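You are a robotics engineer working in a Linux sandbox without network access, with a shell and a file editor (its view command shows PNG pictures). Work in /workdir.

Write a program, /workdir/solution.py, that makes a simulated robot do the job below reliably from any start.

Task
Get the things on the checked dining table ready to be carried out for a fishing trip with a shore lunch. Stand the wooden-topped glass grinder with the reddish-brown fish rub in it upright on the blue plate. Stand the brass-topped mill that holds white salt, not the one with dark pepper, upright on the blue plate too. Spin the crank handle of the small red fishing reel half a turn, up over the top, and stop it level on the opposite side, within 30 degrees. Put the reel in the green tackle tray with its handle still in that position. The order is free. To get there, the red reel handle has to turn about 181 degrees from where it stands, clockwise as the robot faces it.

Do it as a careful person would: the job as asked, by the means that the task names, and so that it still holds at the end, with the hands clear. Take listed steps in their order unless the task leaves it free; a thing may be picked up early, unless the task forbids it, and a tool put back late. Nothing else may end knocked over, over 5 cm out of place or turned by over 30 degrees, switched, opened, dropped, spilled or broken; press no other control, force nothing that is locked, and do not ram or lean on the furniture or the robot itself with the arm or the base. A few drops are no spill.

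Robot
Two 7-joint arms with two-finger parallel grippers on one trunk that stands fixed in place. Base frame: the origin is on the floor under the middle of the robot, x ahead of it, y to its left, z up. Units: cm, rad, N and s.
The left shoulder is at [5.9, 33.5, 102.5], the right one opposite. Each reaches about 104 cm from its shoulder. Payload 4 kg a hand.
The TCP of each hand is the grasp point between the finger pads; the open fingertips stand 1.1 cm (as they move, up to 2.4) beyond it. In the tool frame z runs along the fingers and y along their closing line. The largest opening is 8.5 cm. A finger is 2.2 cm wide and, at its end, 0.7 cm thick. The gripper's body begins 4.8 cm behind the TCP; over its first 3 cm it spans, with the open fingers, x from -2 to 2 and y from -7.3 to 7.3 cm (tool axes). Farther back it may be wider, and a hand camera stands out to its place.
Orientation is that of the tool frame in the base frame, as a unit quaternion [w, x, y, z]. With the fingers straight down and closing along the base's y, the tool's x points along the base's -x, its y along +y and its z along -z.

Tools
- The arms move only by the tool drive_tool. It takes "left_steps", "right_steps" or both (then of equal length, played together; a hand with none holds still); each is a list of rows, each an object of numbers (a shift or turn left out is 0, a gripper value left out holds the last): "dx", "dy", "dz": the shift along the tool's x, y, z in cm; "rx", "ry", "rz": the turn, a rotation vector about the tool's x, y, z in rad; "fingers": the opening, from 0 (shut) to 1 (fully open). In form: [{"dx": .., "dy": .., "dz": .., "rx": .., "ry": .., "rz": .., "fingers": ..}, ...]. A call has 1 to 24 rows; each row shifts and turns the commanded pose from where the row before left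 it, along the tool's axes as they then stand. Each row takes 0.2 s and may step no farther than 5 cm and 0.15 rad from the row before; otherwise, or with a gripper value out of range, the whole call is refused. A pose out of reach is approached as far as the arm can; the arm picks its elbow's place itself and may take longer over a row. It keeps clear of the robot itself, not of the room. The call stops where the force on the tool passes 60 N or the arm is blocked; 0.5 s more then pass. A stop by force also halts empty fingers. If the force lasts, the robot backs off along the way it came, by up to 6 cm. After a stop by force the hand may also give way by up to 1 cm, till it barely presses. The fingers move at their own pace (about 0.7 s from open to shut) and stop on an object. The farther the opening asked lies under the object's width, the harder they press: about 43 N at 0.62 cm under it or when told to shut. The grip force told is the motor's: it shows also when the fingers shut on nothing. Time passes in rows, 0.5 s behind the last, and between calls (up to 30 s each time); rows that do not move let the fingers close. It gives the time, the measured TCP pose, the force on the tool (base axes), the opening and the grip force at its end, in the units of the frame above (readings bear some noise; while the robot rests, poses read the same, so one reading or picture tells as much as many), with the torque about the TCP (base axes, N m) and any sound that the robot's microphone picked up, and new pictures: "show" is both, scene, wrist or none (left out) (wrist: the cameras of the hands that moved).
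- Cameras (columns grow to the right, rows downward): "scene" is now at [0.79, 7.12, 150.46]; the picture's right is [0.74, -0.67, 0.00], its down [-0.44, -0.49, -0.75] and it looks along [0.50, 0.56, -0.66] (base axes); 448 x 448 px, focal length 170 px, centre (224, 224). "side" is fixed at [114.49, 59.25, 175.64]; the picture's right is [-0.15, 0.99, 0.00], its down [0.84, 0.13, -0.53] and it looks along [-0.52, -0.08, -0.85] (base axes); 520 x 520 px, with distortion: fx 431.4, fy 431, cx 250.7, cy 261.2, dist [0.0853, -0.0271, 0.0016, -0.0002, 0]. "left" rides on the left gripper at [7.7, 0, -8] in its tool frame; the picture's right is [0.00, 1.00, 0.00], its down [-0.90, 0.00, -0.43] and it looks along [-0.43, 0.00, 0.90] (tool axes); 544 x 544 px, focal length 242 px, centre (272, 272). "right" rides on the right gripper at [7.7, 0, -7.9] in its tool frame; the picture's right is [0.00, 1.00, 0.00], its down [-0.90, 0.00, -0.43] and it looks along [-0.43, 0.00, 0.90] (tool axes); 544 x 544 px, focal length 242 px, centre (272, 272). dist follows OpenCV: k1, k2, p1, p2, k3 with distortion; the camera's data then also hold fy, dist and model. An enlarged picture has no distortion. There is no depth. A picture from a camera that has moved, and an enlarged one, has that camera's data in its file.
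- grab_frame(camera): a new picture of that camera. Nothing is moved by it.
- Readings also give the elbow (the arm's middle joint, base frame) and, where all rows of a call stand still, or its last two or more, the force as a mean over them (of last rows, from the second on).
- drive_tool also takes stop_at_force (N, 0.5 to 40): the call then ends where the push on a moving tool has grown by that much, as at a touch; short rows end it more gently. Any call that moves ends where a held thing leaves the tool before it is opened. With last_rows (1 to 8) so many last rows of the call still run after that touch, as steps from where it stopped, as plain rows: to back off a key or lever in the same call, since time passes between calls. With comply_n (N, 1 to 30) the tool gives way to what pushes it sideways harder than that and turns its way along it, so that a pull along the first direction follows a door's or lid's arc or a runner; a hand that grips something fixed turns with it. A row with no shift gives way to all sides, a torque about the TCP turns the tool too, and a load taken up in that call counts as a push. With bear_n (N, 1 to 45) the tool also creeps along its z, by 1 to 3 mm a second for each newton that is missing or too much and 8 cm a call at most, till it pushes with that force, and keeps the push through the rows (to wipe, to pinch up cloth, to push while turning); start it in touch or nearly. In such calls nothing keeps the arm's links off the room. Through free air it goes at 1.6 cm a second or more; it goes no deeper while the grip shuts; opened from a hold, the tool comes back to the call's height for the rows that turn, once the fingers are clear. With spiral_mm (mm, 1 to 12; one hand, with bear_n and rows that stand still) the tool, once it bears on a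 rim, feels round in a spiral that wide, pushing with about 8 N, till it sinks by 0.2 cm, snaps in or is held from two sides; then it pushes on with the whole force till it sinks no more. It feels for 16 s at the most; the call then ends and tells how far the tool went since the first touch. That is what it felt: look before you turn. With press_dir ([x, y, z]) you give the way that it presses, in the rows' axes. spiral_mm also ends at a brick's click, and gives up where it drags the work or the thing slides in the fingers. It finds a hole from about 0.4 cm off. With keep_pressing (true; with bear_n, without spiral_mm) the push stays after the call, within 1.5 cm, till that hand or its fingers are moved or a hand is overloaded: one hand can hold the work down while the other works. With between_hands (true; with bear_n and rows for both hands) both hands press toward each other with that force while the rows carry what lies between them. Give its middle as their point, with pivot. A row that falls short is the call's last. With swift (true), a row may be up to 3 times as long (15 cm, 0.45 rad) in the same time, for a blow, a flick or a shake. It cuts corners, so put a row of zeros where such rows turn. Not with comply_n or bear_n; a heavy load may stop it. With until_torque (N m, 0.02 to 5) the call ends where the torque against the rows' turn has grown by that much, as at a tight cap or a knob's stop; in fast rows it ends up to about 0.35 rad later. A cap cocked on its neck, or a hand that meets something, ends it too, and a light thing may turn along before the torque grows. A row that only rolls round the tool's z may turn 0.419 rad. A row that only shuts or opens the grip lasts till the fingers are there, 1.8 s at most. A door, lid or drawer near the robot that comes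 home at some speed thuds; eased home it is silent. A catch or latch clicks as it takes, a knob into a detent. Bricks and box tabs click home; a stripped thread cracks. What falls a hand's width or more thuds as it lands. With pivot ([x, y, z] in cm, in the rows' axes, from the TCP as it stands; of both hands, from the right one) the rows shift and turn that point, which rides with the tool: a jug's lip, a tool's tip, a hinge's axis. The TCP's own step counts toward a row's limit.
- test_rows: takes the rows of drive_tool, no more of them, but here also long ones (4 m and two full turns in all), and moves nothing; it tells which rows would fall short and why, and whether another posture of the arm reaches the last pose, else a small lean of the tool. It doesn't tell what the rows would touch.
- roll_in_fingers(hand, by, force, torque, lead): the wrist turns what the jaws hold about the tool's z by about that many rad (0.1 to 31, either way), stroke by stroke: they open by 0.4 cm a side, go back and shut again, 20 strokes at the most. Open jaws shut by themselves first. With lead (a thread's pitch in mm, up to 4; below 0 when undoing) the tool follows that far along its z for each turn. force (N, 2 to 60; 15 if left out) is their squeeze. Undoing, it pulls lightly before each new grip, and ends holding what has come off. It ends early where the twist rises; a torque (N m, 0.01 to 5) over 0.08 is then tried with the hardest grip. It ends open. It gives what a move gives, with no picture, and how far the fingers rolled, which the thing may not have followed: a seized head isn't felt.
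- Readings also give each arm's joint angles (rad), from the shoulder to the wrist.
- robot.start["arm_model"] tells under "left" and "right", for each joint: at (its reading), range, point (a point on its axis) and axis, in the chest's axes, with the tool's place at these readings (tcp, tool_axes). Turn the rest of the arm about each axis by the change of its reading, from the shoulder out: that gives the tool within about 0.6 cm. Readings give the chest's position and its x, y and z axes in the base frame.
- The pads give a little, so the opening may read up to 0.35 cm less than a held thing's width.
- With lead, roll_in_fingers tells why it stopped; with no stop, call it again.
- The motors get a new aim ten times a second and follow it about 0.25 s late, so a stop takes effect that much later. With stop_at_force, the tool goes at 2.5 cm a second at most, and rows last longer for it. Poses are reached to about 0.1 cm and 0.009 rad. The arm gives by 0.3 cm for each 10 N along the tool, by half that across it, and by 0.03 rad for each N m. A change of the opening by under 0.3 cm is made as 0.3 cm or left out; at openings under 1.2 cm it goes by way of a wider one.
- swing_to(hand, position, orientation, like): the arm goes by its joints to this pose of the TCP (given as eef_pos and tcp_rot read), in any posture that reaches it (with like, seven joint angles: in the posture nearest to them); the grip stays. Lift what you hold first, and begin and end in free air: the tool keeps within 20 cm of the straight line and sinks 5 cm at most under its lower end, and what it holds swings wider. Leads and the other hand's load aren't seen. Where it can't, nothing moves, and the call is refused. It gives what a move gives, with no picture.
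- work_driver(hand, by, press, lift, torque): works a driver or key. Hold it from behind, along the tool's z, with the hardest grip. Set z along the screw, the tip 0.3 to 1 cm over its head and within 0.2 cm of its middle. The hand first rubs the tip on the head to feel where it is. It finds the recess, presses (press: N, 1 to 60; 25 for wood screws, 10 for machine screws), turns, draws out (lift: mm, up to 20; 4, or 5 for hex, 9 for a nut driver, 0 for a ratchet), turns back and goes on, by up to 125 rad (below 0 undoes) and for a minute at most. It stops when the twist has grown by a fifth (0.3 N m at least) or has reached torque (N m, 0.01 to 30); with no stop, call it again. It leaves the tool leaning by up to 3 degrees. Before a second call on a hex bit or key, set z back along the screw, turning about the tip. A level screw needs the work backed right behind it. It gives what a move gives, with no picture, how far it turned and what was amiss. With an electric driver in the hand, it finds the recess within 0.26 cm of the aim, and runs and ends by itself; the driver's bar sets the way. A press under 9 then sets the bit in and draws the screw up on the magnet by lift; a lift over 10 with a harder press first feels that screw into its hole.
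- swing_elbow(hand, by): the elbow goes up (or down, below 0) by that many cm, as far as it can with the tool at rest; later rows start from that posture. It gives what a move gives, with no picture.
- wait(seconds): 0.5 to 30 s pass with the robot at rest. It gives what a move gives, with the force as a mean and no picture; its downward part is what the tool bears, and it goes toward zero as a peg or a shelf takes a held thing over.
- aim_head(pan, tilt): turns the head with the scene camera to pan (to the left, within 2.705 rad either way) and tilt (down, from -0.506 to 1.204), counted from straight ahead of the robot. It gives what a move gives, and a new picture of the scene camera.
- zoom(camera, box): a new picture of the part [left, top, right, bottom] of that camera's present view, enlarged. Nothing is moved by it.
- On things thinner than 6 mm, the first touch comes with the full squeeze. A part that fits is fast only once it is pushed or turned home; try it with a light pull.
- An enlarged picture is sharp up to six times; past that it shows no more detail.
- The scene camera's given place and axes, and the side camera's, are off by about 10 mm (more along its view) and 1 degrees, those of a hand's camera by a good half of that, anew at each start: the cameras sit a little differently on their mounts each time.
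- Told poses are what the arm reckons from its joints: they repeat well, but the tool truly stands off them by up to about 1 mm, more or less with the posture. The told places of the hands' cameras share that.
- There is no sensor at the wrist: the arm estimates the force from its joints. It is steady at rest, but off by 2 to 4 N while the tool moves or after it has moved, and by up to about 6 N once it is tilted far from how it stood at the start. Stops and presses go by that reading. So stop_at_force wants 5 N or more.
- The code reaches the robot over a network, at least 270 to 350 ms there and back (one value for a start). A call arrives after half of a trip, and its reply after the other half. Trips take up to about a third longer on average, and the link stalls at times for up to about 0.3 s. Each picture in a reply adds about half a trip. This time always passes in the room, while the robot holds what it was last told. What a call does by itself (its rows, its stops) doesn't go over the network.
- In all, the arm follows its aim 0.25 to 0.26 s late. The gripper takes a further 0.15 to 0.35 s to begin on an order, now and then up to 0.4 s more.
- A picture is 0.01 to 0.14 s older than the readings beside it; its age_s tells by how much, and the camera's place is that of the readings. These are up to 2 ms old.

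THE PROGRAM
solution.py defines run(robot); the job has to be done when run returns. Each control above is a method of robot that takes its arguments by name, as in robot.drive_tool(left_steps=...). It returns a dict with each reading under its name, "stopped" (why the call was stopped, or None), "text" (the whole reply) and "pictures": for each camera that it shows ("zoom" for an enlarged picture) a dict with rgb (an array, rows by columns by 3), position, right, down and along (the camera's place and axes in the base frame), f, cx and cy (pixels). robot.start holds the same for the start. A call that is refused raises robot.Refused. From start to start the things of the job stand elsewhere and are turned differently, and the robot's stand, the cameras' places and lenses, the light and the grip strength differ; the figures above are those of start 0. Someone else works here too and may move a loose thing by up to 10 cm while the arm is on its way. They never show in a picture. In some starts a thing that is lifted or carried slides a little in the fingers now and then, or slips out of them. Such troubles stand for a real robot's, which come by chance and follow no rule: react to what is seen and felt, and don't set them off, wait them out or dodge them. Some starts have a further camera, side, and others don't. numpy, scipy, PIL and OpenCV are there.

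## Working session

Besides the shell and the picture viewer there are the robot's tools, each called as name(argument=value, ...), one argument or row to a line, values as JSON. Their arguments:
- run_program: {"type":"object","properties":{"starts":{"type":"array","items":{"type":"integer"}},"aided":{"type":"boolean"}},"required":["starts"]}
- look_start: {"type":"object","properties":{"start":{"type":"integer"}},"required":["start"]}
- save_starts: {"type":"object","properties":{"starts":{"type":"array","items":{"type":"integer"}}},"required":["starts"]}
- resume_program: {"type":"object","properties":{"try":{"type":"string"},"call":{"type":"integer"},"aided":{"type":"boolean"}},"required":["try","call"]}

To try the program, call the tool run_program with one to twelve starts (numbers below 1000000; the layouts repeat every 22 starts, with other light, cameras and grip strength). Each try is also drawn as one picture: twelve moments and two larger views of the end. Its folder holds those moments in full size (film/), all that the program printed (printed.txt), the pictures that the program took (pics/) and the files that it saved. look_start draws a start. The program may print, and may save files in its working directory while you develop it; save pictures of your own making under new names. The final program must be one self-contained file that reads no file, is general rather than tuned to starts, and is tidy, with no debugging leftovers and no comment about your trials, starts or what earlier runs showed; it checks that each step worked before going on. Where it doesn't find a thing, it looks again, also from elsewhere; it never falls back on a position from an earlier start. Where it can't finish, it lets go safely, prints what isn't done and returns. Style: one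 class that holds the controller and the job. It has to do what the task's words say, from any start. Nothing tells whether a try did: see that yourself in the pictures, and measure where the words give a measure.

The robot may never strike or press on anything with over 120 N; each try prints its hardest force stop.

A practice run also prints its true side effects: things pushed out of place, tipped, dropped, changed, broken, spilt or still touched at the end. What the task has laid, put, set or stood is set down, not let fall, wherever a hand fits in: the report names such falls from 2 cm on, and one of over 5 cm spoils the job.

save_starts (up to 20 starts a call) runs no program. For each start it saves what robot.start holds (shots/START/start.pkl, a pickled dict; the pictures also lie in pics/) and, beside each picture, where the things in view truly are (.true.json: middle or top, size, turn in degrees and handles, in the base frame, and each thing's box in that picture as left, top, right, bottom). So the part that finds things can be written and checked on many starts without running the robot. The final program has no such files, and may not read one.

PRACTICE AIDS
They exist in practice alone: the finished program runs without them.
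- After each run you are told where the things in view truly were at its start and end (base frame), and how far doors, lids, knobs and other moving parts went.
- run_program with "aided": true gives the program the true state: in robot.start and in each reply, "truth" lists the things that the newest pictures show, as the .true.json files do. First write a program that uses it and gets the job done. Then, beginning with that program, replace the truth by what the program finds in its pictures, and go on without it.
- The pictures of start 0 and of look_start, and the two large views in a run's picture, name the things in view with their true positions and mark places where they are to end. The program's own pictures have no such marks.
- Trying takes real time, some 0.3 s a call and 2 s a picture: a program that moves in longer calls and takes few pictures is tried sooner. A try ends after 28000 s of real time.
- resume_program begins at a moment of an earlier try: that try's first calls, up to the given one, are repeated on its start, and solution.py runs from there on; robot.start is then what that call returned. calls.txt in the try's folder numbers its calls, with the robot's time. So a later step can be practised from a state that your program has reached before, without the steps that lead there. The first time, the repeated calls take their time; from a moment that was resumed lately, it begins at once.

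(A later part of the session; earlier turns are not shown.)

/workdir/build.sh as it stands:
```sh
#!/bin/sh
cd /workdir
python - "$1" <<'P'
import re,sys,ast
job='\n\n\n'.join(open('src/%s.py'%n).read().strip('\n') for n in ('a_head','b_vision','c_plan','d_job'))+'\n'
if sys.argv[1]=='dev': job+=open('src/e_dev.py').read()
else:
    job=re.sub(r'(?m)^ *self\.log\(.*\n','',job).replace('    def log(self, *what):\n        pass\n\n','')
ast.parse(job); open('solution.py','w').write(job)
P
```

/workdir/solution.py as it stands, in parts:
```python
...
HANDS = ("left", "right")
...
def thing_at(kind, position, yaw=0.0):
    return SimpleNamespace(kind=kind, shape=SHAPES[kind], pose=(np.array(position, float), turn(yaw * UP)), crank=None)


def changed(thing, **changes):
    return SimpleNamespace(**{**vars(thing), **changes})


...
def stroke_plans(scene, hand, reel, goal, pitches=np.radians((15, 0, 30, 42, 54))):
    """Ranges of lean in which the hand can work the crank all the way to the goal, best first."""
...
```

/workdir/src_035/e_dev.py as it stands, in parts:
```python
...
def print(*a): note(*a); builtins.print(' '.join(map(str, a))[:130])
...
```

```bash
cd /workdir; sed -n 900,1240p solution.py
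```

```text
def lifted(pose):
    return shifted(backed(pose, 0.8), UP)


def grasps_of(thing):
    """Ways to grip the thing, each with its cost, the tool's pose, the width between the pads and their opening.

    Grips are deep, and upright pads are preferred: what slips from between them lands on its foot.
    """
    grasps = []

    def add(cost, point, frame, depth, width, room=3.0):
        pose = compose(thing.pose, backed((np.asarray(point, float), frame), depth))
        grasps.append(SimpleNamespace(cost=cost, pose=pose, width=width, opening=min(width + room, FULL_OPENING)))

    if thing.kind != "reel":
        height, width, best_tilt = (3.9, 6.9, 1.1) if thing.kind == "mill" else (6.0, 4.75, 1.0)
        for heading, (rank, more) in product(np.radians(range(0, 360, 10)), enumerate((0, -0.1, 0.1, 0.2))):
            add(0.15 * rank, height * UP, tool_frame(heading, best_tilt + more), 0.3, width)
        if thing.pose[1][2, 2] < 0.5:
            down = heading_of(-thing.pose[1][2])
            for aslant, tilt, roll in product(np.linspace(-0.6, 0.6, 7), (1.25, 1.55, 1.8, 2.05), (0, np.pi)):
                frame = tool_frame(down + aslant, tilt) @ turn(roll * UP)
                add(1 + 3 * abs(aslant), 0.85 * height * UP, frame, 0.3 + 2 * aslant ** 2, width)
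        return grasps
    for lean, side in product(np.radians(range(-120, 121, 10)), (1, -1)):
        across_discs = turn([0, lean, 0]) @ tool_frame(0, 0) @ turn(np.pi / 2 * (1 - side) * UP)
        near_crank = np.cos(thing.crank - lean - np.pi / 2) > 0.45
        add(1.2 + lean ** 2 + 3 * near_crank, SPOOL_HEIGHT * UP, across_discs, 3.3, 5.45, room=1.6)
    if abs(thing.pose[1][2, 0]) < 0.8:
        for lean, pitch, side in product(np.radians(range(-42, 43, 7)), np.radians((0, -9, 9, -17, 17)), (1, -1)):
            add(14 * lean ** 2 + 6 * pitch ** 2, SPOOL_HEIGHT * UP, reel_frame(lean, pitch, side), 0.75, 4.6)
        for pitch, way, side in product(np.radians(range(25, 90, 10)), (1, -1), (1, -1)):
            add(3 + pitch, (0, -2.2 * way, SPOOL_HEIGHT), reel_frame(0, way * pitch, side), 1.0 - 0.8 * pitch, 6.0)
    else:
        for aslant, pitch, way, side in product((0, -0.2, 0.2), np.radians(range(0, 61, 15)), (1, -1), (1, -1)):
            frame = reel_frame(np.pi / 2 * np.sign(thing.pose[1][2, 0]) + aslant, way * pitch, side)
            add(3 + pitch + 10 * abs(aslant), (0, -2.0 * way, 3.35), frame, 0.8, 6.6)
    return grasps


def reel_frame(lean, pitch, side):
    """In the reel's frame: fingers down and closing across the crank's axis, pitched towards +y, leant about y."""
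    z, x = np.array([0, np.sin(pitch), -np.cos(pitch)]), side * np.array([0, np.cos(pitch), np.sin(pitch)])
    return turn([0, lean, 0]) @ np.column_stack([x, np.cross(z, x), z])


def knob_grasp(reel, crank, lean, pitch, side):
    """The tool pose that pinches the knob near the fingertips, clear of the crank's arm."""
    frame = reel_frame(lean, pitch, side)
    offset = frame @ [-0.3 * side, 0, 0.8 - finger_reach(KNOB_WIDTH)]
    return compose(reel.pose, (crank_pin(crank) + [0, KNOB_Y, 0] + offset, frame))


def stroke_plans(scene, hand, reel, goal, pitches=np.radians((15, 0, 30, 42, 54))):
    """Ranges of lean in which the hand can work the crank all the way to the goal, best first."""
    leans, cranks = np.radians(np.arange(-66, 67, 6)), np.linspace(reel.crank, goal, 4)
    plans = []
    for pitch, side in product(pitches, (1, -1)):
        poses = [knob_grasp(reel, crank, lean, pitch, side) for lean, crank in product(leans, cranks)]
        costs = visit_costs(scene, hand, poses, KNOB_OPENING, KNOB_HOVER).reshape(len(leans), -1).max(axis=1)
        for steps in (10, 8, 6):
            for k in range(len(leans) - steps):
                cost = costs[k:k + steps + 1].max() + 0.3 * (10 - steps)
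                cost += 2 * (pitch - 0.2) ** 2 + abs(leans[k + steps // 2])
                plans.append(SimpleNamespace(cost=cost, hand=hand, pitch=pitch, side=side, leans=leans[[k, k + steps]]))
    return sorted((plan for plan in plans if np.isfinite(plan.cost)), key=lambda plan: plan.cost)


def load_spheres(thing, grip):
    """The held thing's surface, as spheres of no size in the tool frame."""
    points = placed(grip, SOLIDS[thing.kind][::2])
    return np.c_[points, np.zeros(len(points))]


def put_options(scene, hand, grip, width, spots):
    """Costs and tool poses for setting the held thing down on the spots, best first."""
    poses = [compose(spot, inverse(grip)) for _, spot in spots]
    if not poses:
        return []
    costs = visit_costs(scene, hand, poses, min(width + RELEASE, FULL_OPENING), HOVER) + [cost for cost, _ in spots]
    return [(costs[k], poses[k]) for k in np.argsort(costs) if np.isfinite(costs[k])]


def cheapest_path(shape, positions, costs, first, last):
    """The nodes on the cheapest way through a 3D lattice, given each node's cost for a cm; none if it is blocked."""
    a, b = cKDTree(np.argwhere(np.ones(shape))).query_pairs(1.8, output_type="ndarray").T
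    weights = (np.linalg.norm(positions[a] - positions[b], axis=1) + 0.1) * (costs[a] + costs[b])
    path, last = [np.ravel_multi_index(first, shape)], np.ravel_multi_index(last, shape)
    onward = dijkstra(coo_matrix((weights, (a, b)), (len(costs),) * 2), False, last, return_predecessors=True)[1]
    while onward[path[-1]] >= 0:
        path.append(onward[path[-1]])
    return np.array(path if path[-1] == last else [], int)


def carry_route(scene, hand, start, end, thing, grip, width):
    """A low, clear way for a load from one tool pose to over another, over bare cloth if it can be; or None."""
    load, ahead = load_spheres(thing, grip), level(heading_of(end[0] - start[0]))
    line = [shifted(start, -beyond * ahead) for beyond in (4, 2, 0)] + between(start, end, 2.0, 0.15)
    line += [shifted(end, beyond * ahead) for beyond in (2, 4)]
    feet = [placed(pose, load[:, :3])[:, 2].min() - scene.table_z for pose in line]
    asides, heights = np.arange(-18, 19, 2.0), np.array([3.3, 4.2, 5.6, 7.5, 10.0, 13.5, 18.0, 24.0])
    poses = [shifted(pose, aside * np.cross(UP, ahead) + (height - foot) * UP)
             for (pose, foot), aside, height in product(zip(line, feet), asides, heights)]
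    positions, rotations = stacked(poses)
    from_ends = np.min([np.linalg.norm((positions - pose[0])[:, :2], axis=1) for pose in (start, end)], axis=0)
    crowded = crowding(scene, poses, np.r_[hand_spheres(width), load], np.minimum(0.35 * from_ends - 0.2, 0.8))
    below = (positions + rotations @ grip[0]) * [1, 1, 0] + (scene.table_z + 1.5) * UP
    costs = 0.5 * np.resize(heights, len(poses)) - 0.6 + np.clip(2 * (5 - room_at(scene, below)), 0, 3)
    costs += crowded ** 2 / 3 + 0.3 * strain(hand, poses)
    first = 2, len(asides) // 2, np.argmin(np.abs(heights - feet[2]))
    path = cheapest_path((len(line), len(asides), len(heights)), positions, costs, first, (len(line) - 3, first[1], 0))
    if not len(path):
        return None
    planned = heights[path % len(heights)]
    rises = ndimage.maximum_filter1d(planned, 3) - planned
    return [shifted(poses[k], rise * UP) for k, rise in zip(path, rises)]


def lowered(scene, tool, thing, grip):
    """The tool pose at which the held thing would rest on the table; one that merely leans is stood straight."""
    position, rotation = compose(tool, grip)
    if rotation[2, 2] > 0.75:
        rotation = turn(unit(np.cross(rotation[:, 2], UP)) * np.arccos(min(rotation[2, 2], 1))) @ rotation
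    drop = lowest(changed(thing, pose=(position, rotation))) - scene.table_z
    return compose((position - drop * UP, rotation), inverse(grip))


def room_below(scene, tool, thing, grip):
    """How far the held thing would stand from anything if it sank to the table."""
    return min(found[0] for found in gaps(scene, [lowered(scene, tool, thing, grip)], load_spheres(thing, grip))[1:])


def raised(hand, pose, z):
    """The tool pose lifted to at least this height, and drawn towards the shoulder as far as the arm needs."""
    pose = shifted(pose, max(z - pose[0][2], 0) * UP)
    wrist = backed(pose, WRIST_TO_TCP)[0] - SHOULDERS[hand]
    excess = np.hypot(*wrist[:2]) - np.sqrt(max((UPPER_ARM + FOREARM - 2) ** 2 - wrist[2] ** 2, 0))
    return shifted(pose, -max(excess, 0) * unit(wrist * [1, 1, 0]))


def travel_route(scene, hand, start, end):
    """A way for the empty hand, high over the loose things and clear of the tall ones."""
    spheres = hand_spheres(FULL_OPENING)
    for height in (22, 27, 32):
        route = [raised(hand, pose, scene.table_z + height) for pose in (start, end)]
        if min(np.min(found) for found in gaps(scene, trace(route[0], route[1:], 2.0, 0.1), spheres)) > 3.5:
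            break
    return route + [end]


def survey_poses(hand, direction):
    """Tool poses from which this hand's camera sees the table in that direction; the first is out of the way."""
    side = 1 if hand == "left" else -1
    ahead = heading_of(85 * level(direction) - SHOULDERS[hand])
    poses = []
    for aside, radius, z, heading, tilt in (
            (0.75, 62, 120, 0.25, 0.7), (1.15, 70, 120, 0.75, 0.45), (0.85, 58, 122, 1.0, 0.6),
            (0.4, 56, 114, 0.3, 0.85), (0.35, 72, 122, 0.0, 0.55), (-0.05, 70, 118, 0.3, 0.65),
            (-0.05, 57, 121, 0.05, 0.6)):
        frame = tool_frame(ahead + side * heading, tilt)
        camera = SHOULDERS[hand] * [1, 1, 0] + radius * level(ahead + side * aside) + z * UP
        poses.append((camera - frame @ CAMERA_IN_TOOL, frame))
    return poses


# ---------------------------------------------------------------- the job

class ShoreLunchJob:
    """Surveys the table with the hand cameras, then does each step and checks it by sight."""

    def __init__(self, robot):
        self.robot = robot
        self.reading = robot.start
        self.direction = 0.8 * robot.start["head pan, tilt"][0]
        self.mounts = self.cloth = self.crank_goal = self.load = None
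        self.things = {}
        self.clutter = np.zeros((0, 3))
        self.failed_grasps = []

    # ------------------------------------------------------------ moving

    def call(self, control, **arguments):
        try:
            reply = getattr(self.robot, control)(**arguments)
        except self.robot.Refused as refusal:
            raise Trouble(f"{control} was refused: {refusal}") from refusal
        if "left_eef_pos" in reply:
            self.reading = reply
        return reply

    def tool(self, hand):
        w, x, y, z = self.reading[f"{hand}_tcp_rot"]
        return np.array(self.reading[f"{hand}_eef_pos"], float), Rotation.from_quat([x, y, z, w]).as_matrix()

    def gap(self, hand):
        return self.reading[f"{hand}_finger_gap"]

    def rows(self, hand, poses):
        steps = [compose(inverse(a), b) for a, b in zip([self.tool(hand)] + poses, poses)]
        return [dict(zip(("dx", "dy", "dz", "rx", "ry", "rz"), map(float, (*shift, *turn_of(rotation)))))
                for shift, rotation in steps]

    def drive(self, hand, route, pace, opening=None, **options):
        """Follow the route. Returns why the robot stopped early, if it did."""
        rows = self.rows(hand, trace(self.tool(hand), route, *pace))
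        if opening is not None:
            rows[0]["fingers"] = opening / FULL_OPENING
        for first in range(0, len(rows), 24):
            stopped = self.call("drive_tool", **{f"{hand}_steps": rows[first:first + 24]}, **options)["stopped"]
            if stopped:
                return stopped
        return None

    def move(self, hand, route, pace=BRISK, **options):
        """Follow the route and insist on getting to its end."""
        stopped = self.drive(hand, route, pace, **options)
        if stopped or not close(self.tool(hand), route[-1], 1.5, 0.08):
            raise Trouble(f"the {hand} hand didn't get there ({stopped or 'out of reach'})")

    def reaches(self, hand, route):
        poses = trace(self.tool(hand), route, 400, 1.5)
        return "fall short" not in self.call("test_rows", **{f"{hand}_steps": self.rows(hand, poses)[:24]})["text"]

    def set_fingers(self, hand, opening):
        self.call("drive_tool", **{f"{hand}_steps": [{"fingers": min(opening / FULL_OPENING, 1.0)}]})

    def park(self, hand):
        """Raise the empty hand and bring the arm out of the way, into its usual posture."""
        too_low = USUAL_TABLE_HEIGHT + 20 - self.tool(hand)[0][2]
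        if too_low > 0:
            self.drive(hand, [backed(self.tool(hand), min(too_low, 9))], CAREFUL)
        self.drive(hand, [raised(hand, self.tool(hand), USUAL_TABLE_HEIGHT + 34)], BRISK, opening=FULL_OPENING)
        position, rotation = survey_poses(hand, self.direction)[0]
        azimuth = heading_of(position - WRIST_TO_TCP * rotation[:, 2] - SHOULDERS[hand])
        x, y, z, w = Rotation.from_matrix(rotation).as_quat()
        try:
            self.call("swing_to", hand=hand, position=position.tolist(), orientation=[float(v) for v in (w, x, y, z)],
                      like=[float(-azimuth if hand == "left" else azimuth), 0.4, 0.0, 1.6, 0.0, 0.3, 0.0])
        except Trouble:
            self.drive(hand, [(position, rotation)], BRISK)

    def clear(self, working=None):
        """Park each arm but the working one, unless it is parked."""
        for hand in HANDS:
            if hand != working and np.linalg.norm(self.tool(hand)[0] - survey_poses(hand, self.direction)[0][0]) > 2:
                self.park(hand)

    # ------------------------------------------------------------ looking

    def picture(self, hand):
        picture = self.call("grab_frame", camera=hand)["pictures"][hand]
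        return make_view(hand, picture, self.tool(hand), self.gap(hand))

    def prepare(self, view):
        remount(view, self.mounts[view.camera])
        mark_hand(view)
        mark_colours(view, self.cloth)
        return view

    def look(self, hand):
        return self.prepare(self.picture(hand))

    def survey(self, aside):
        """Look over the table with both hands, turned aside by that much, and find everything on it anew."""
        views = []
        for hand in HANDS:
            self.clear()
            for pose in survey_poses(hand, self.direction + aside)[::-1]:
                self.drive(hand, [pose], BRISK)
                views.append(self.picture(hand))
        if self.mounts is None:
            self.mounts, self.cloth = calibrate(views)
        views = [self.prepare(view) for view in views]
        self.things = identify(views, self.cloth)
        found = list(self.things.values())
        grid = plane_grid((-40, -130), (135, 135), 0.5, self.cloth.z)
        heights = ndimage.grey_opening(carve_heights(views, self.cloth, grid, found), 3)[::2, ::2]
        stands = [placed(thing.pose, lathe((3, -0.3), (5.5, -0.3))) for thing in found
                  if thing.kind in RADII and lowest(thing) > self.cloth.z + 1]
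        self.clutter = np.concatenate([grid[::2, ::2][heights >= z] + z * UP for z in np.arange(1.5, 26)] + stands)

    def others(self, name):
        return [thing for key, thing in self.things.items() if key != name]

    def scene(self, without):
        """What the hand has to keep clear of while it handles the thing of that name."""
        points = [placed(thing.pose, SOLIDS[thing.kind]) for thing in self.others(without)]
        nowhere = np.zeros((1, 3))
        return SimpleNamespace(table_z=self.cloth.z, known=cKDTree(np.concatenate(points + [nowhere])),
                               clutter=cKDTree(np.r_[self.clutter, nowhere]))

    def track(self, name, views, leeway=1.5):
        """Fit the thing to new views; it has to be about where it was believed to be."""
        before = self.things[name]
        thing = refine(views, before, level_freedoms(before), self.others(name), 0.6)
        if thing.quality < 0.3 or apart(thing.pose[0], before.pose[0]) > leeway:
            raise Trouble(f"the {name} isn't where it was expected")
        self.things[name] = thing
        return thing

    # ------------------------------------------------------------ where things go

    def spots_in(self, container, name, hand):
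        """Costs and poses for the thing on the plate or in the tray, beside what is there already."""
        base = self.things[container]
        floor = base.pose[0] + FLOOR_HEIGHTS[container] * UP
        yaws = [turn(angle * UP) for angle in np.radians(range(0, 360, 12))]
        if container == "tray":
            spots = [(0.1 * np.linalg.norm(offset), (floor + base.pose[1] @ offset, yaw))
                     for offset, yaw in product(box((-5, -2.5, 0, 2.5, 5), (-2, 0, 2), (0,)), yaws)]
            in_tray = [placed(compose(inverse(base.pose), pose), SOLIDS["reel"]) for _, pose in spots]
            margins = [np.min(TRAY_HALF_INSIDE - np.abs(points[:, :2])) for points in in_tray]
            return [(cost + 3 * np.exp(-margin), pose) for (cost, pose), margin in zip(spots, margins) if margin > 0.7]
        outward, scene = heading_of(floor - SHOULDERS[hand]), self.scene(name)
        far_side_first = not any(self.rests_in(other, "plate") for other in RADII if other != name)
        spots = []
        for angle in np.radians(range(-180, 180, 15)):
            point = floor + (PLATE_FLAT_RADIUS - 0.7 - RADII[name]) * level(outward + angle)
            room = scene.known.query(point + 3 * UP)[0] - RADII[name]
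            if room > 0.5:
                spots.append((6 * np.exp(-room / 0.6) + 3 * far_side_first * angle ** 2, point))
        return [(cost, (point, yaw)) for cost, point in sorted(spots, key=lambda spot: spot[0])[:6] for yaw in yaws]

    def free_spots(self, name, hand):
        """Costs and poses for the thing on bare cloth, with room all round and within easy reach.

        A thing that lies on its side may also be laid there as it is, turned so that it can be righted from there.
        """
        thing, scene = self.things[name], self.scene(name)
        points = plane_grid((-40, -130), (135, 135), 3.0, self.cloth.z).reshape(-1, 3)
        points = points[on_cloth(self.cloth, points, -0.4)]
        room, ways = room_at(scene, points), np.linspace(thing.pose[0][None], points, 10)
        costs = ((np.linalg.norm((points - SHOULDERS[hand])[:, :2], axis=1) - 62) / 8) ** 2 + 40 * np.exp(-room / 4)
        costs += (0.02 + 0.2 * np.mean(room_at(scene, ways) < 4.5, axis=0)) * np.linalg.norm(ways[-1] - ways[0], axis=1)
        for other in self.others(name):
            costs[[other.kind in FLOOR_HEIGHTS and apart(other.pose[0], point) < 14 for point in points]] = np.inf
        spots = []
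        for k, angle in product([k for k in np.argsort(costs)[:6] if room[k] > 7], np.radians(range(0, 360, 20))):
            outward = np.cos(angle - heading_of(points[k] - SHOULDERS[hand]))
            spots.append((costs[k] + abs(outward), (points[k], turn(angle * UP))))
```

```bash
cd /workdir; sed -n 1240,1560p solution.py
```

```text
            spots.append((costs[k] + abs(outward), (points[k], turn(angle * UP))))
            if not upright(thing):
                lying = turn((angle - heading_of(thing.pose[1][:, 2])) * UP) @ thing.pose[1]
                rise = -lowest(changed(thing, pose=(np.zeros(3), lying)))
                awkward = 1 + outward if name == "reel" else abs(outward + 0.3)
                spots.append((costs[k] + 8 + 10 * awkward, (points[k] + rise * UP, lying)))
        return [spot for spot in spots if np.isfinite(spot[0])]

    def spots(self, name, destination, hand):
        return self.free_spots(name, hand) if destination is None else self.spots_in(destination, name, hand)

    # ------------------------------------------------------------ picking and placing

    def plan_transfer(self, name, destination):
        """Choose the hand and the grasp with which the thing can be both taken and set down; None if none can."""
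        thing, scene, grasps = self.things[name], self.scene(name), grasps_of(self.things[name])
        options = []
        for hand in HANDS:
            costs = np.array([grasp.cost + 3 * sum(close(grasp.pose, pose, 1.5, 0.25) for pose in self.failed_grasps)
                              for grasp in grasps])
            for opening in {grasp.opening for grasp in grasps}:
                alike = [k for k, grasp in enumerate(grasps) if grasp.opening == opening]
                costs[alike] += visit_costs(scene, hand, [grasps[k].pose for k in alike], opening, HOVER)
            spots = self.spots(name, destination, hand)
            for k in np.argsort(costs)[:min(90, np.isfinite(costs).sum())]:
                grip = compose(inverse(grasps[k].pose), thing.pose)
                options += [changed(grasps[k], cost=costs[k] + cost, hand=hand, grip=grip, put=put)
                            for cost, put in put_options(scene, hand, grip, grasps[k].width, spots)[:1]]
        for plan in sorted(options, key=lambda option: option.cost)[:25]:
            route = carry_route(scene, plan.hand, lifted(plan.pose), plan.put, thing, plan.grip, plan.width)
            if route is not None:
                self.clear(plan.hand)
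                way_in = travel_route(scene, plan.hand, self.tool(plan.hand), backed(plan.pose, HOVER))
                if self.reaches(plan.hand, way_in + [plan.pose] + route[::4] + [plan.put, backed(plan.put, HOVER)]):
                    return plan
        return None

    def pick(self, name, plan):
        """Go in on the thing, correcting by sight, and grip it."""
        hand, scene = plan.hand, self.scene(name)
        self.move(hand, travel_route(scene, hand, self.tool(hand), backed(plan.pose, HOVER)), opening=plan.opening)
        for distance in (4.5, 0.0):
            thing = self.track(name, [self.look(hand)])
            grasp = compose(thing.pose, inverse(plan.grip))
            self.move(hand, [backed(grasp, distance + 3), backed(grasp, distance)], CAREFUL, stop_at_force=12)
        self.track(name, [self.look(hand)], leeway=1.0)
        self.set_fingers(hand, 0)
        if abs(self.gap(hand) - plan.width) > 0.7:
            raise Trouble(f"the fingers didn't close on the {name}")
        view = self.look(hand)
        seen = refine([view], thing, [sliding(axis) for axis in np.eye(3)], self.others(name), 0.4)
        offset, rotation = compose(inverse(view.tool), thing.pose)
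        centred = np.array([offset[0], plan.grip[0][1], offset[2]])
        self.load = SimpleNamespace(name=name, hand=hand, grip=(centred, rotation), slid=0.0,
                                    seen=compose(inverse(view.tool), seen.pose), quality=seen.quality)

    def load_has_slid(self, view):
        """See how the held thing sits in the fingers now, and tell whether that has changed."""
        load, closing = self.load, view.tool[1][:, 1]
        before = changed(self.things[load.name], pose=compose(view.tool, load.seen))
        windows = cut_windows([view], before, [], 1.5)
        fit = best_of(windows, [sliding(UP)(before, -drop) for drop in np.arange(0, 6, 0.5)])
        fit = refine([view], fit, [sliding(UP)], reach=0.25)
        if fit.quality < load.quality - 0.2:
            between_pads = [sliding(UP), sliding(np.cross(UP, closing)), spinning(closing, inverse(load.seen)[0])]
            fit = refine([view], fit, between_pads)
        if self.gap(load.hand) < 2.5 or fit.quality < 0.25:
            raise Trouble(f"the {load.name} has slipped from the fingers")
        seen = compose(inverse(view.tool), fit.pose)
        slid = not close(load.seen, seen, 0.6, 0.15)
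        if slid:
            change = compose(inverse(load.seen), seen)
            load.grip, load.seen, load.quality = compose(load.grip, change), seen, fit.quality
            load.slid += np.linalg.norm(change[0])
        self.things[load.name] = changed(before, pose=compose(view.tool, load.grip))
        return slid

    def container_has_moved(self, name, view, insist):
        """Check the plate or the tray, if enough of it is in view, and take what stands in it along."""
        before, others = self.things[name], self.others(name)
        if not insist and sample(view, view.open, parts_of(before)[0][1][None]).mean() < 0.3:
            return False
        unmoved = quality(cut_windows([view], before, others, 2.5), before)
        fit = refine([view], before, level_freedoms(before), others, 0.6)
        if fit.quality < LEAST_QUALITY[before.kind]:
            found = find_kind([view], self.cloth, before.kind, others, near=before.pose[0])
            if not found and insist:
                raise Trouble(f"the {name} isn't where it was expected")
            fit = found[0] if found else changed(before, quality=unmoved)
        if fit.quality < unmoved + 0.15 or apart(fit.pose[0], before.pose[0]) < 0.8:
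            return False
        for key, thing in self.things.items():
            if key == name or holds(before, thing.pose[0]):
                self.things[key] = changed(thing, pose=compose(compose(fit.pose, inverse(before.pose)), thing.pose))
        return True

    def plan_delivery(self, destination):
        """The tool pose for setting the load down, and the small steps that lead to just over it."""
        name, hand, grip = self.load.name, self.load.hand, self.load.grip
        scene, here, width = self.scene(name), self.tool(hand), self.gap(hand)
        options = put_options(scene, hand, grip, width, self.spots(name, destination, hand))
        options.sort(key=lambda option: option[0] + 0.3 * np.linalg.norm(turn_of(option[1][1] @ here[1].T)))
        for _, put in options[:12]:
            route = carry_route(scene, hand, here, put, self.things[name], grip, width)
            if route is not None and self.reaches(hand, route[::4] + [put, backed(put, HOVER)]):
                return put, trace(here, route, 1.05, 0.08)
        raise Trouble(f"there is no way to set the {name} down")

    def deliver(self, destination):
        """Carry the load low and in short legs, watching how it sits, and set it down.

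        A load that has slid far is set down early, on bare cloth, to be gripped afresh.
        """
        load = self.load
        self.move(load.hand, [lifted(self.tool(load.hand))], CAREFUL)
        put, ahead = None, []
        for _ in range(80):
            view = self.look(load.hand)
            changes = self.load_has_slid(view)
            if destination is not None and put is not None:
                changes |= self.container_has_moved(destination, view, insist=not ahead)
            scene = self.scene(load.name)
            room = room_below(scene, view.tool, self.things[load.name], load.grip)
            over_cloth = floor_under(view.tool[0], 0, self.others(load.name)) == 0 and room > 1.0
            if load.slid > 1.5 and over_cloth:
                return self.set_down(lowered(scene, view.tool, self.things[load.name], load.grip))
            if changes or put is None:
                put, ahead = self.plan_delivery(destination)
            elif not ahead:
                return self.set_down(put)
            count = 1 + sum(np.cumsum([apart(a[0], b[0]) for a, b in zip(ahead, ahead[1:])]) < min(room + 1.8, 7))
            self.move(load.hand, ahead[:count], CAREFUL)
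            ahead = ahead[count:]
        raise Trouble(f"the {load.name} doesn't get to its place")

    def set_down(self, put):
        """Lower the load until it bears, let go, draw back and see that it stands."""
        name, hand, grip = self.load.name, self.load.hand, self.load.grip
        height = self.tool(hand)[0][2] - put[0][2]
        way_down = [shifted(put, height * UP), shifted(put, 1.2 * UP)]
        touched = height > 1.3 and self.drive(hand, way_down, SLOW, stop_at_force=7)
        if not touched:
            self.drive(hand, [shifted(put, -1.5 * UP)], CREEPING, stop_at_force=6)
        self.things[name] = changed(self.things[name], pose=compose(put, grip))
        self.set_fingers(hand, self.gap(hand) + RELEASE)
        self.load = None
        self.move(hand, [backed(self.tool(hand), HOVER)], CAREFUL)
        self.track(name, [self.look(hand)], leeway=2.5)

    def transfer(self, name, destination):
        """Bring the thing towards the plate, the tray or (None) a free spot. Returns False if no way is found."""
        plan = self.plan_transfer(name, destination)
        if plan is not None:
            self.failed_grasps.append(plan.pose)
            self.pick(name, plan)
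            self.failed_grasps.pop()
            self.deliver(destination)
        return plan is not None

    # ------------------------------------------------------------ the crank

    def plan_cranking(self):
        reel, scene = self.things["reel"], self.scene("reel")
        plans = [plan for hand in HANDS for plan in stroke_plans(scene, hand, reel, self.crank_goal)]
        for plan in sorted(plans, key=lambda option: option.cost)[:25]:
            poses = [knob_grasp(reel, crank, lean, plan.pitch, plan.side)
                     for crank, lean in product(np.linspace(reel.crank, self.crank_goal, 3), plan.leans)]
            self.clear(plan.hand)
            way_in = travel_route(scene, plan.hand, self.tool(plan.hand), backed(poses[1], KNOB_HOVER))
            if plan.cost < 8 and self.reaches(plan.hand, way_in + poses):
                return plan
        return None

    def turn_crank(self):
        """Pinch the knob and roll the hand round the crank's axis, stroke by stroke; False if there is no room."""
        plan = self.plan_cranking()
        if plan is None:
            return False
        hand, (first, last) = plan.hand, plan.leans

        def at(lean, crank=None):
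            reel = self.things["reel"]
            return knob_grasp(reel, reel.crank if crank is None else crank, lean, plan.pitch, plan.side)

        way_in = travel_route(self.scene("reel"), hand, self.tool(hand), backed(at(last), HOVER))
        self.move(hand, way_in, opening=KNOB_OPENING)
        self.track("reel", [self.look(hand)])
        self.move(hand, [backed(at(last), KNOB_HOVER)], CAREFUL)
        for _ in range(10):
            views = [self.look(hand)]
            self.move(hand, [backed(at(lean), KNOB_HOVER) for lean in np.linspace(last, first, 5)[1:]])
            views.append(self.look(hand))
            reel = find_crank(views, self.track("reel", views), self.others("reel"), sides=(0,))
            if reel.knob_quality < 0.15:
                raise Trouble("the knob isn't to be seen")
            self.things["reel"] = reel
            remaining = self.crank_goal - reel.crank
            if abs(remaining) < 0.17:
                most_upright = at(np.clip(0, first, last))
                self.move(hand, [backed(most_upright, KNOB_HOVER), backed(most_upright, HOVER)], CAREFUL)
                return True
            stroke = remaining / max(np.ceil(abs(remaining) / (last - first) - 0.15), 1)
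            start = (first + last - stroke) / 2
            self.move(hand, [backed(at(start), KNOB_HOVER), backed(at(start), 2.5)], CAREFUL)
            self.move(hand, [at(start)], CAREFUL, stop_at_force=10)
            self.set_fingers(hand, KNOB_WIDTH - 0.45)
            if self.gap(hand) > KNOB_WIDTH + 0.5:
                raise Trouble("the fingers closed on more than the knob")
            self.move(hand, [at(start + part, reel.crank + part) for part in np.linspace(0, stroke, 13)[1:]], CAREFUL)
            self.set_fingers(hand, KNOB_OPENING)
            self.things["reel"] = changed(reel, crank=reel.crank + stroke)
            self.move(hand, [backed(self.tool(hand), KNOB_HOVER)], CAREFUL)
        raise Trouble("the crank doesn't follow")

    # ------------------------------------------------------------ the steps

    def stands(self, name):
        """Whether the thing stands flat on the table, the plate or the tray's floor."""
        if name not in self.things or not upright(self.things[name]):
            return False
        foot = self.things[name].pose[0]
        return abs(foot[2] - floor_under(foot, self.cloth.z, self.others(name))) < 0.5

    def rests_in(self, name, container):
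        if not self.stands(name) or container not in self.things:
            return False
        base, foot = self.things[container], self.things[name].pose[0]
        if container == "plate":
            return apart(base.pose[0], foot) + RADII[name] < PLATE_FLAT_RADIUS + 0.3
        return holds(base, foot)

    def leaves_room(self, name):
        """Whether what else is to go on the plate is there already, or finds a spot that isn't behind this thing."""
        other = {"grinder": "mill", "mill": "grinder"}.get(name)
        if other is None or self.rests_in(other, "plate"):
            return True
        farthest = np.hypot(*self.things[name].pose[0][:2]) + 2
        return any(np.hypot(*spot[0][:2]) < farthest for _, spot in self.spots_in("plate", other, HANDS[0]))

    def cranked(self):
        leeway = 0.3 if self.rests_in("reel", "tray") else 0.2
        return self.stands("reel") and abs(self.things["reel"].crank - self.crank_goal) < leeway

    def undone(self):
        checks = {"the grinder isn't on the plate": self.rests_in("grinder", "plate"),
                  "the salt mill isn't on the plate": self.rests_in("mill", "plate"),
                  "the reel's handle isn't turned": self.cranked(),
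                  "the reel isn't in the tray": self.rests_in("reel", "tray")}
        return [text for text, done in checks.items() if not done]

    def bring(self, name, container):
        """Bring the thing into its container, by way of a free spot if no grasp serves both ends."""
        detours = 0
        for attempt in range(5 if name in self.things and container in self.things else 0):
            if self.rests_in(name, container) and (attempt > 0 or self.leaves_room(name)):
                return
            if not self.transfer(name, container):
                detours += 1
                if detours > 2 or not self.transfer(name, None):
                    return

    def wind(self):
        """Turn the crank to its goal; where the hand has no room for that, move the reel to a free spot first."""
        for _ in range(5):
            if self.cranked() or not (self.turn_crank() or self.transfer("reel", None)):
                return

    def work(self):
        """Do what is left to do. A reel that has fallen is only stood up again: it needs a new look after that."""
        self.bring("grinder", "plate")
        self.bring("mill", "plate")
        if self.stands("reel"):
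            self.wind()
            if self.cranked():
                self.bring("reel", "tray")
        elif "reel" in self.things:
            self.transfer("reel", None)

    def still_holding(self):
        if self.load is not None:
            self.set_fingers(self.load.hand, 0)
        return self.load is not None and self.gap(self.load.hand) > 2.5

    def let_go(self):
        """Set down whatever a hand still holds, and open the fingers."""
        if self.still_holding():
            try:
                self.deliver(None)
            except Trouble as trouble:
                print(f"Setting it down on the spot, since {trouble}.")
        if self.still_holding():
            tool = self.tool(self.load.hand)
            self.drive(self.load.hand, [shifted(tool, (self.cloth.z + 3 - tool[0][2]) * UP)], CREEPING, stop_at_force=6)
        self.load = None
        for hand in HANDS:
            if self.gap(hand) < FULL_OPENING - 0.3:
                self.set_fingers(hand, max(self.gap(hand) + RELEASE, KNOB_OPENING))

    def run(self):
        for aside in (0.0, 0.0, 0.15, -0.15) * 3:
            try:
                self.let_go()
                self.survey(aside)
                if self.crank_goal is None and "reel" in self.things:
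                    self.crank_goal = np.pi if np.cos(self.things["reel"].crank) > 0 else 0.0
                if not self.undone():
                    break
                self.work()
            except Trouble as trouble:
                print(f"Looking anew, since {trouble}.")
        try:
            self.let_go()
            self.clear()
        except Trouble as trouble:
            print(f"The arms stay where they are, since {trouble}.")
        print("Not done: " + "; ".join(self.undone()) + "." if self.undone() else "All is done.")


def run(robot):
    ShoreLunchJob(robot).run()
```

View /workdir/runs/037_start119/film.png

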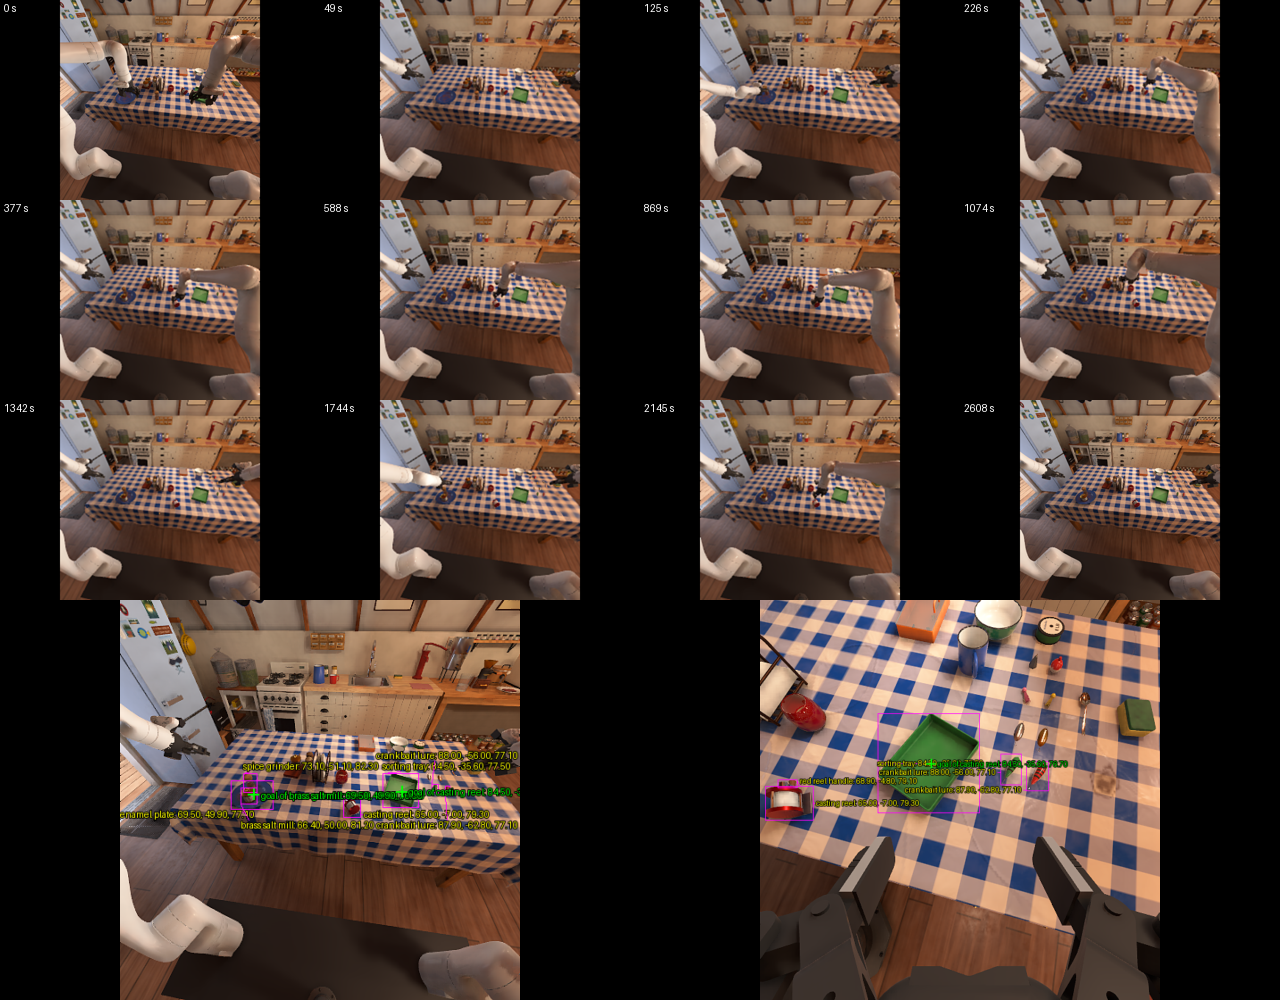

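```bash
cd /workdir; ls runs/037_start119; ls runs/037_start119/pics | wc -l; cat runs/037_start119/printed.txt; grep -n "swing_to\|left the tool" runs/037_start119/calls.txt | cut -c1-110 | head -80; head -5 runs/037_start119/calls.txt | cut -c1-200; cat src/e_dev.py
```

```text
calls.txt
film
film.png
pics
printed.txt
solution.py
1118
Looking anew, since the right hand didn't get there (stopped in row 6 (right hand): the held thing left the tool; the commanded pose is now the measured one).
Looking anew, since the right hand didn't get there (stopped in row 3 (right hand): the held thing left the tool; the commanded pose is now the measured one).
Looking anew, since the right hand didn't get there (stopped in row 3 (right hand): the held thing left the tool; the commanded pose is now the measured one).
Not done: the reel's handle isn't turned; the reel isn't in the tray.
2:2 7.6 s swing_to
4:4 14.6 s swing_to
113:113 202.1 s swing_to
151:151 262.6 s swing_to
274:274 489.3 s swing_to
290:290 513.4 s swing_to
399:399 708.5 s swing_to
415:415 731.9 s swing_to
528:528 941.3 s swing_to
575:575 1045.4 s swing_to
694:694 1266.5 s swing_to
710:710 1291.9 s swing_to
823:823 1497.7 s swing_to
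839:839 1523.0 s swing_to
951:951 1731.5 s swing_to
1077:1077 1956.5 s swing_to
1204:1204 2184.0 s swing_to
1220:1220 2208.0 s swing_to
1310:1310 2379.8 s swing_to
1326:1326 2403.6 s swing_to
1435:1435 2607.5 s swing_to
1 1.1 s drive_tool
2 7.6 s swing_to
3 8.6 s drive_tool
4 14.6 s swing_to
5 17.7 s drive_tool


# ---------------------------------------------------------------- development only
import pickle, time as _time, builtins
_LOG = open('log.txt', 'w')
def note(*a): builtins.print(*a, file=_LOG, flush=True)
def print(*a): note(*a); builtins.print(' '.join(map(str, a))[:130])
class DevJob(ShoreLunchJob):
    truth = {}
    n = 0
    low = (999,)
    NAMES={'plate':'enamel plate','tray':'sorting tray','mill':'brass salt mill','grinder':'spice grinder','reel':'casting reel'}
    def call(self, control, **a):
        reply = super().call(control, **a)
        self.n += 1
        for h in HANDS:
            if h + '_elbow' in reply and reply[h + '_elbow'][2] < self.low[0]: self.low = (reply[h + '_elbow'][2], self.n, h, reply[h + '_elbow'])
        for t in reply.get('truth') or []: self.truth[t['name']] = t
        if reply.get('stopped') and 'as much as was asked' not in reply['stopped']: note('  #%d stopped:' % self.n, str(reply['stopped'])[:150])
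        if 'fall short' in reply['text'] or 'out of reach' in reply['text']:
            note('  #%d' % self.n, [l[:130] for l in reply['text'].split('\n') if 'fall short' in l or 'out of reach' in l])
        return reply
    def err(self, name, t):
        s = '%s q %.2f' % (np.round(t.pose[0], 1), t.quality)
        if t.kind in ('reel','tray'): s += ' yaw %.0f' % np.degrees(heading_of(t.pose[1][:, 1]) - np.pi / 2)
        if not upright(t): s += ' TIPPED p%.0f r%.0f' % tuple(Rotation.from_matrix(t.pose[1]).as_euler('ZXY', degrees=True)[1:])
        if t.crank is not None: s += ' crank %.0f kq %.2f' % (np.degrees(t.crank), t.knob_quality)
        T = self.truth.get(self.NAMES.get(name))
        if T:
            s += ' ERR %s' % np.round(t.pose[0] - np.r_[T['centre'][:2], T['foot_top_z'][0]], 2)
            if name == 'reel' and 'red reel handle' in self.truth: s += ' true %.0f' % (self.truth['red reel handle'].get('now') - 89)
        return s
    def keep(self, tag, views, *more):
        slim = [SimpleNamespace(**{k: v for k, v in vars(view).items() if k not in ('tint', 'colours', 'open', 'rgb')}, jpg=cv2.imencode('.png', view.rgb)[1]) for view in views]
        pickle.dump((slim, self.cloth, dict(self.things), dict(self.truth), *more), open('%03d_%s.pkl' % (self.n, tag), 'wb'))
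    def prepare(self, view):
        self.recent = (getattr(self, 'recent', []) + [view])[-14:]
        return super().prepare(view)
    def log(self, what, *a):
        head = '#%d %.0fs %s' % (self.n, self.reading['time'], what)
        if what == 'track':
            note(head, a[0], self.err(a[0], a[2]), 'moved %.2f' % apart(a[1].pose[0], a[2].pose[0])); self.keep('track_' + a[0], a[3], a[1], a[2])
        elif what == 'crank':
            note(head, self.err(a[0], a[1]))
        elif what == 'load':
            tool = a[3][0].tool; d = np.linalg.norm(a[2].pose[0] - a[1].pose[0])
            if d > 0.55 or a[2].quality < 0.35:
                (print if d > 0.6 else note)(head, a[0], 'shift %s turn %s' % (np.round((a[2].pose[0] - a[1].pose[0]), 1), np.round(np.degrees(turn_of(a[2].pose[1] @ a[1].pose[1].T) @ tool[1]))), 'gap %.2f' % a[3][0].gap, self.err(a[0], a[2]))
            self.keep('load_' + a[0], a[3], a[1], a[2])
        elif what == 'container':
            if a[2].quality < 0.45 or apart(a[1].pose[0], a[2].pose[0]) > 0.6: note(head, a[0], self.err(a[0], a[2]), 'unmoved %.2f moved %.2f' % (a[4], apart(a[1].pose[0], a[2].pose[0])))
        elif what == 'survey':
            note(head, 'clutter', len(self.clutter))
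            for n, t in self.things.items():
                if not n.startswith('other') or t.kind not in ('mill', 'grinder'): note('     ', n, self.err(n, t))
            missing = [k for k in PATCHES if k not in self.things]
            if missing: print(head, 'MISSING', missing)
            self.keep('survey', self.recent, self.clutter, self.mounts)
        elif what == 'plan' and a[2] is not None:
            p = a[2]; d = lambda P: '%s tilt %.0f head %.0f' % (np.round(P[0], 1), np.degrees(np.arccos(-P[1][2, 2])), np.degrees(heading_of(P[1][:, 2])))
            note(head, a[0], a[1], p.hand, 'cost %.1f w %.1f' % (p.cost, p.width), d(p.pose), '->', d(p.put))
        elif what == 'crank plan' and a[0] is not None:
            p = a[0]; note(head, p.hand, 'cost %.1f pitch %.0f side %d' % (p.cost, np.degrees(p.pitch), p.side), np.round(np.degrees(p.leans)))
        else:
            note(head, *[np.round(x, 2) if isinstance(x, (float, np.ndarray)) else str(x)[:20] for x in a])


def run(robot):
    job = DevJob(robot)
    if robot.start["time"] > 5: job.crank_goal = np.pi; job.direction = 0.75 if robot.start["head pan, tilt"][0] > 0.5 else 0.0
    job.run()
    print("lowest elbow", job.low)
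```

```bash
cd /workdir; cp -r src src_037; cp solution.py solution_037.py; ./build.sh dev; cat > dbg12.py <<'E'
import numpy as np
from solution import *
scene=SimpleNamespace(table_z=76.0, known=cKDTree(np.zeros((1,3))), clutter=cKDTree(np.zeros((1,3))))
for yaw in (120,-11):
  for crank in (-95,-88,-75,-60,-45,-30,0,225,240,255,272):
    reel=changed(thing_at('reel',(65,-7,76),np.radians(yaw)),crank=np.radians(crank))
    p=[q for h in HANDS for q in stroke_plans(scene,h,reel,np.pi)]
    p.sort(key=lambda q:q.cost)
    print(yaw,crank,len(p),[(round(q.cost,1),q.hand,round(np.degrees(q.pitch)),np.round(np.degrees(q.leans)).tolist()) for q in p[:2]])
E
python dbg12.py; sed -n 140,300p runs/037_start119/calls.txt | awk '{printf "%s:%s ", $1, substr($4,1,5)} END {print ""}'; ls runs/037_start119/pics | sed -n 100,170p | grep png | tr '\n' ' '
```

```text
120 -95 0 []
120 -88 0 []
120 -75 0 []
120 -60 0 []
120 -45 0 []
120 -30 10 [(np.float64(2.8), 'left', 0, [18.0, 54.0]), (np.float64(3.1), 'left', 0, [24.0, 60.0])]
120 0 16 [(np.float64(2.4), 'left', 0, [18.0, 66.0]), (np.float64(2.5), 'left', 0, [24.0, 60.0])]
120 225 2 [(np.float64(3.5), 'left', 0, [6.0, 42.0]), (np.float64(4.5), 'left', 0, [6.0, 42.0])]
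120 240 0 []
120 255 0 []
120 272 0 []
-11 -95 0 []
-11 -88 0 []
-11 -75 2 [(np.float64(3.4), 'right', 0, [-24.0, 12.0]), (np.float64(4.5), 'right', 0, [-24.0, 12.0])]
-11 -60 8 [(np.float64(2.7), 'right', 15, [-18.0, 18.0]), (np.float64(2.8), 'right', 0, [-30.0, 6.0])]
-11 -45 45 [(np.float64(2.1), 'right', 30, [-24.0, 24.0]), (np.float64(2.1), 'right', 15, [-24.0, 12.0])]
-11 -30 166 [(np.float64(1.4), 'right', 0, [-54.0, 6.0]), (np.float64(1.5), 'right', 0, [-60.0, 0.0])]
-11 0 247 [(np.float64(1.0), 'right', 0, [-60.0, 0.0]), (np.float64(1.1), 'right', 0, [-66.0, -6.0])]
-11 225 45 [(np.float64(2.2), 'right', 15, [-24.0, 12.0]), (np.float64(2.2), 'right', 15, [-30.0, 18.0])]
-11 240 8 [(np.float64(2.9), 'right', 0, [-30.0, 6.0]), (np.float64(2.9), 'right', 15, [-24.0, 12.0])]
-11 255 2 [(np.float64(3.4), 'right', 0, [-24.0, 12.0]), (np.float64(4.5), 'right', 0, [-24.0, 12.0])]
-11 272 0 []
140:test_ 141:drive 142:grab_ 143:drive 144:grab_ 145:drive 146:drive 147:drive 148:drive 149:drive 150:drive 151:swing 152:drive 153:grab_ 154:drive 155:grab_ 156:drive 157:grab_ 158:drive 159:grab_ 160:drive 161:grab_ 162:drive 163:grab_ 164:drive 165:grab_ 166:drive 167:grab_ 168:drive 169:grab_ 170:drive 171:grab_ 172:drive 173:grab_ 174:drive 175:grab_ 176:drive 177:grab_ 178:drive 179:grab_ 180:test_ 181:drive 182:grab_ 183:drive 184:grab_ 185:drive 186:grab_ 187:drive 188:grab_ 189:drive 190:grab_ 191:test_ 192:drive 193:grab_ 194:drive 195:drive 196:drive 197:drive 198:grab_ 199:test_ 200:drive 201:grab_ 202:drive 203:grab_ 204:drive 205:grab_ 206:drive 207:grab_ 208:drive 209:grab_ 210:drive 211:drive 212:drive 213:grab_ 214:test_ 215:drive 216:grab_ 217:drive 218:grab_ 219:drive 220:grab_ 221:drive 222:grab_ 223:drive 224:grab_ 225:test_ 226:drive 227:grab_ 228:drive 229:drive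 230:drive 231:drive 232:grab_ 233:test_ 234:drive 235:grab_ 236:drive 237:grab_ 238:drive 239:grab_ 240:drive 241:grab_ 242:drive 243:grab_ 244:test_ 245:drive 246:grab_ 247:drive 248:drive 249:drive 250:drive 251:grab_ 252:test_ 253:drive 254:grab_ 255:drive 256:grab_ 257:drive 258:grab_ 259:drive 260:grab_ 261:drive 262:grab_ 263:test_ 264:drive 265:grab_ 266:drive 267:drive 268:drive 269:drive 270:grab_ 271:drive 272:drive 273:drive 274:swing 275:drive 276:grab_ 277:drive 278:grab_ 279:drive 280:grab_ 281:drive 282:grab_ 283:drive 284:grab_ 285:drive 286:grab_ 287:drive 288:grab_ 289:drive 290:swing 291:drive 292:grab_ 293:drive 294:grab_ 295:drive 296:grab_ 297:drive 298:grab_ 299:drive 300:grab_ 
102_left.png 1031_right.png 1033_right.png 1035_right.png 1037_right.png 1039_right.png 1041_right.png 1044_right.png 1046_right.png 1048_right.png 1050_right.png 1052_right.png 1055_right.png 105_left.png 1060_right.png 1064_right.png 1066_right.png 1068_right.png 1070_right.png 1072_right.png 1075_right.png 1079_right.png 107_left.png 1082_right.png 1084_right.png 1086_right.png 1088_right.png 1090_right.png 1093_right.png 1098_right.png 109_left.png 1101_right.png 1103_right.png 1105_right.png 1107_right.png 1109_right.png 
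```

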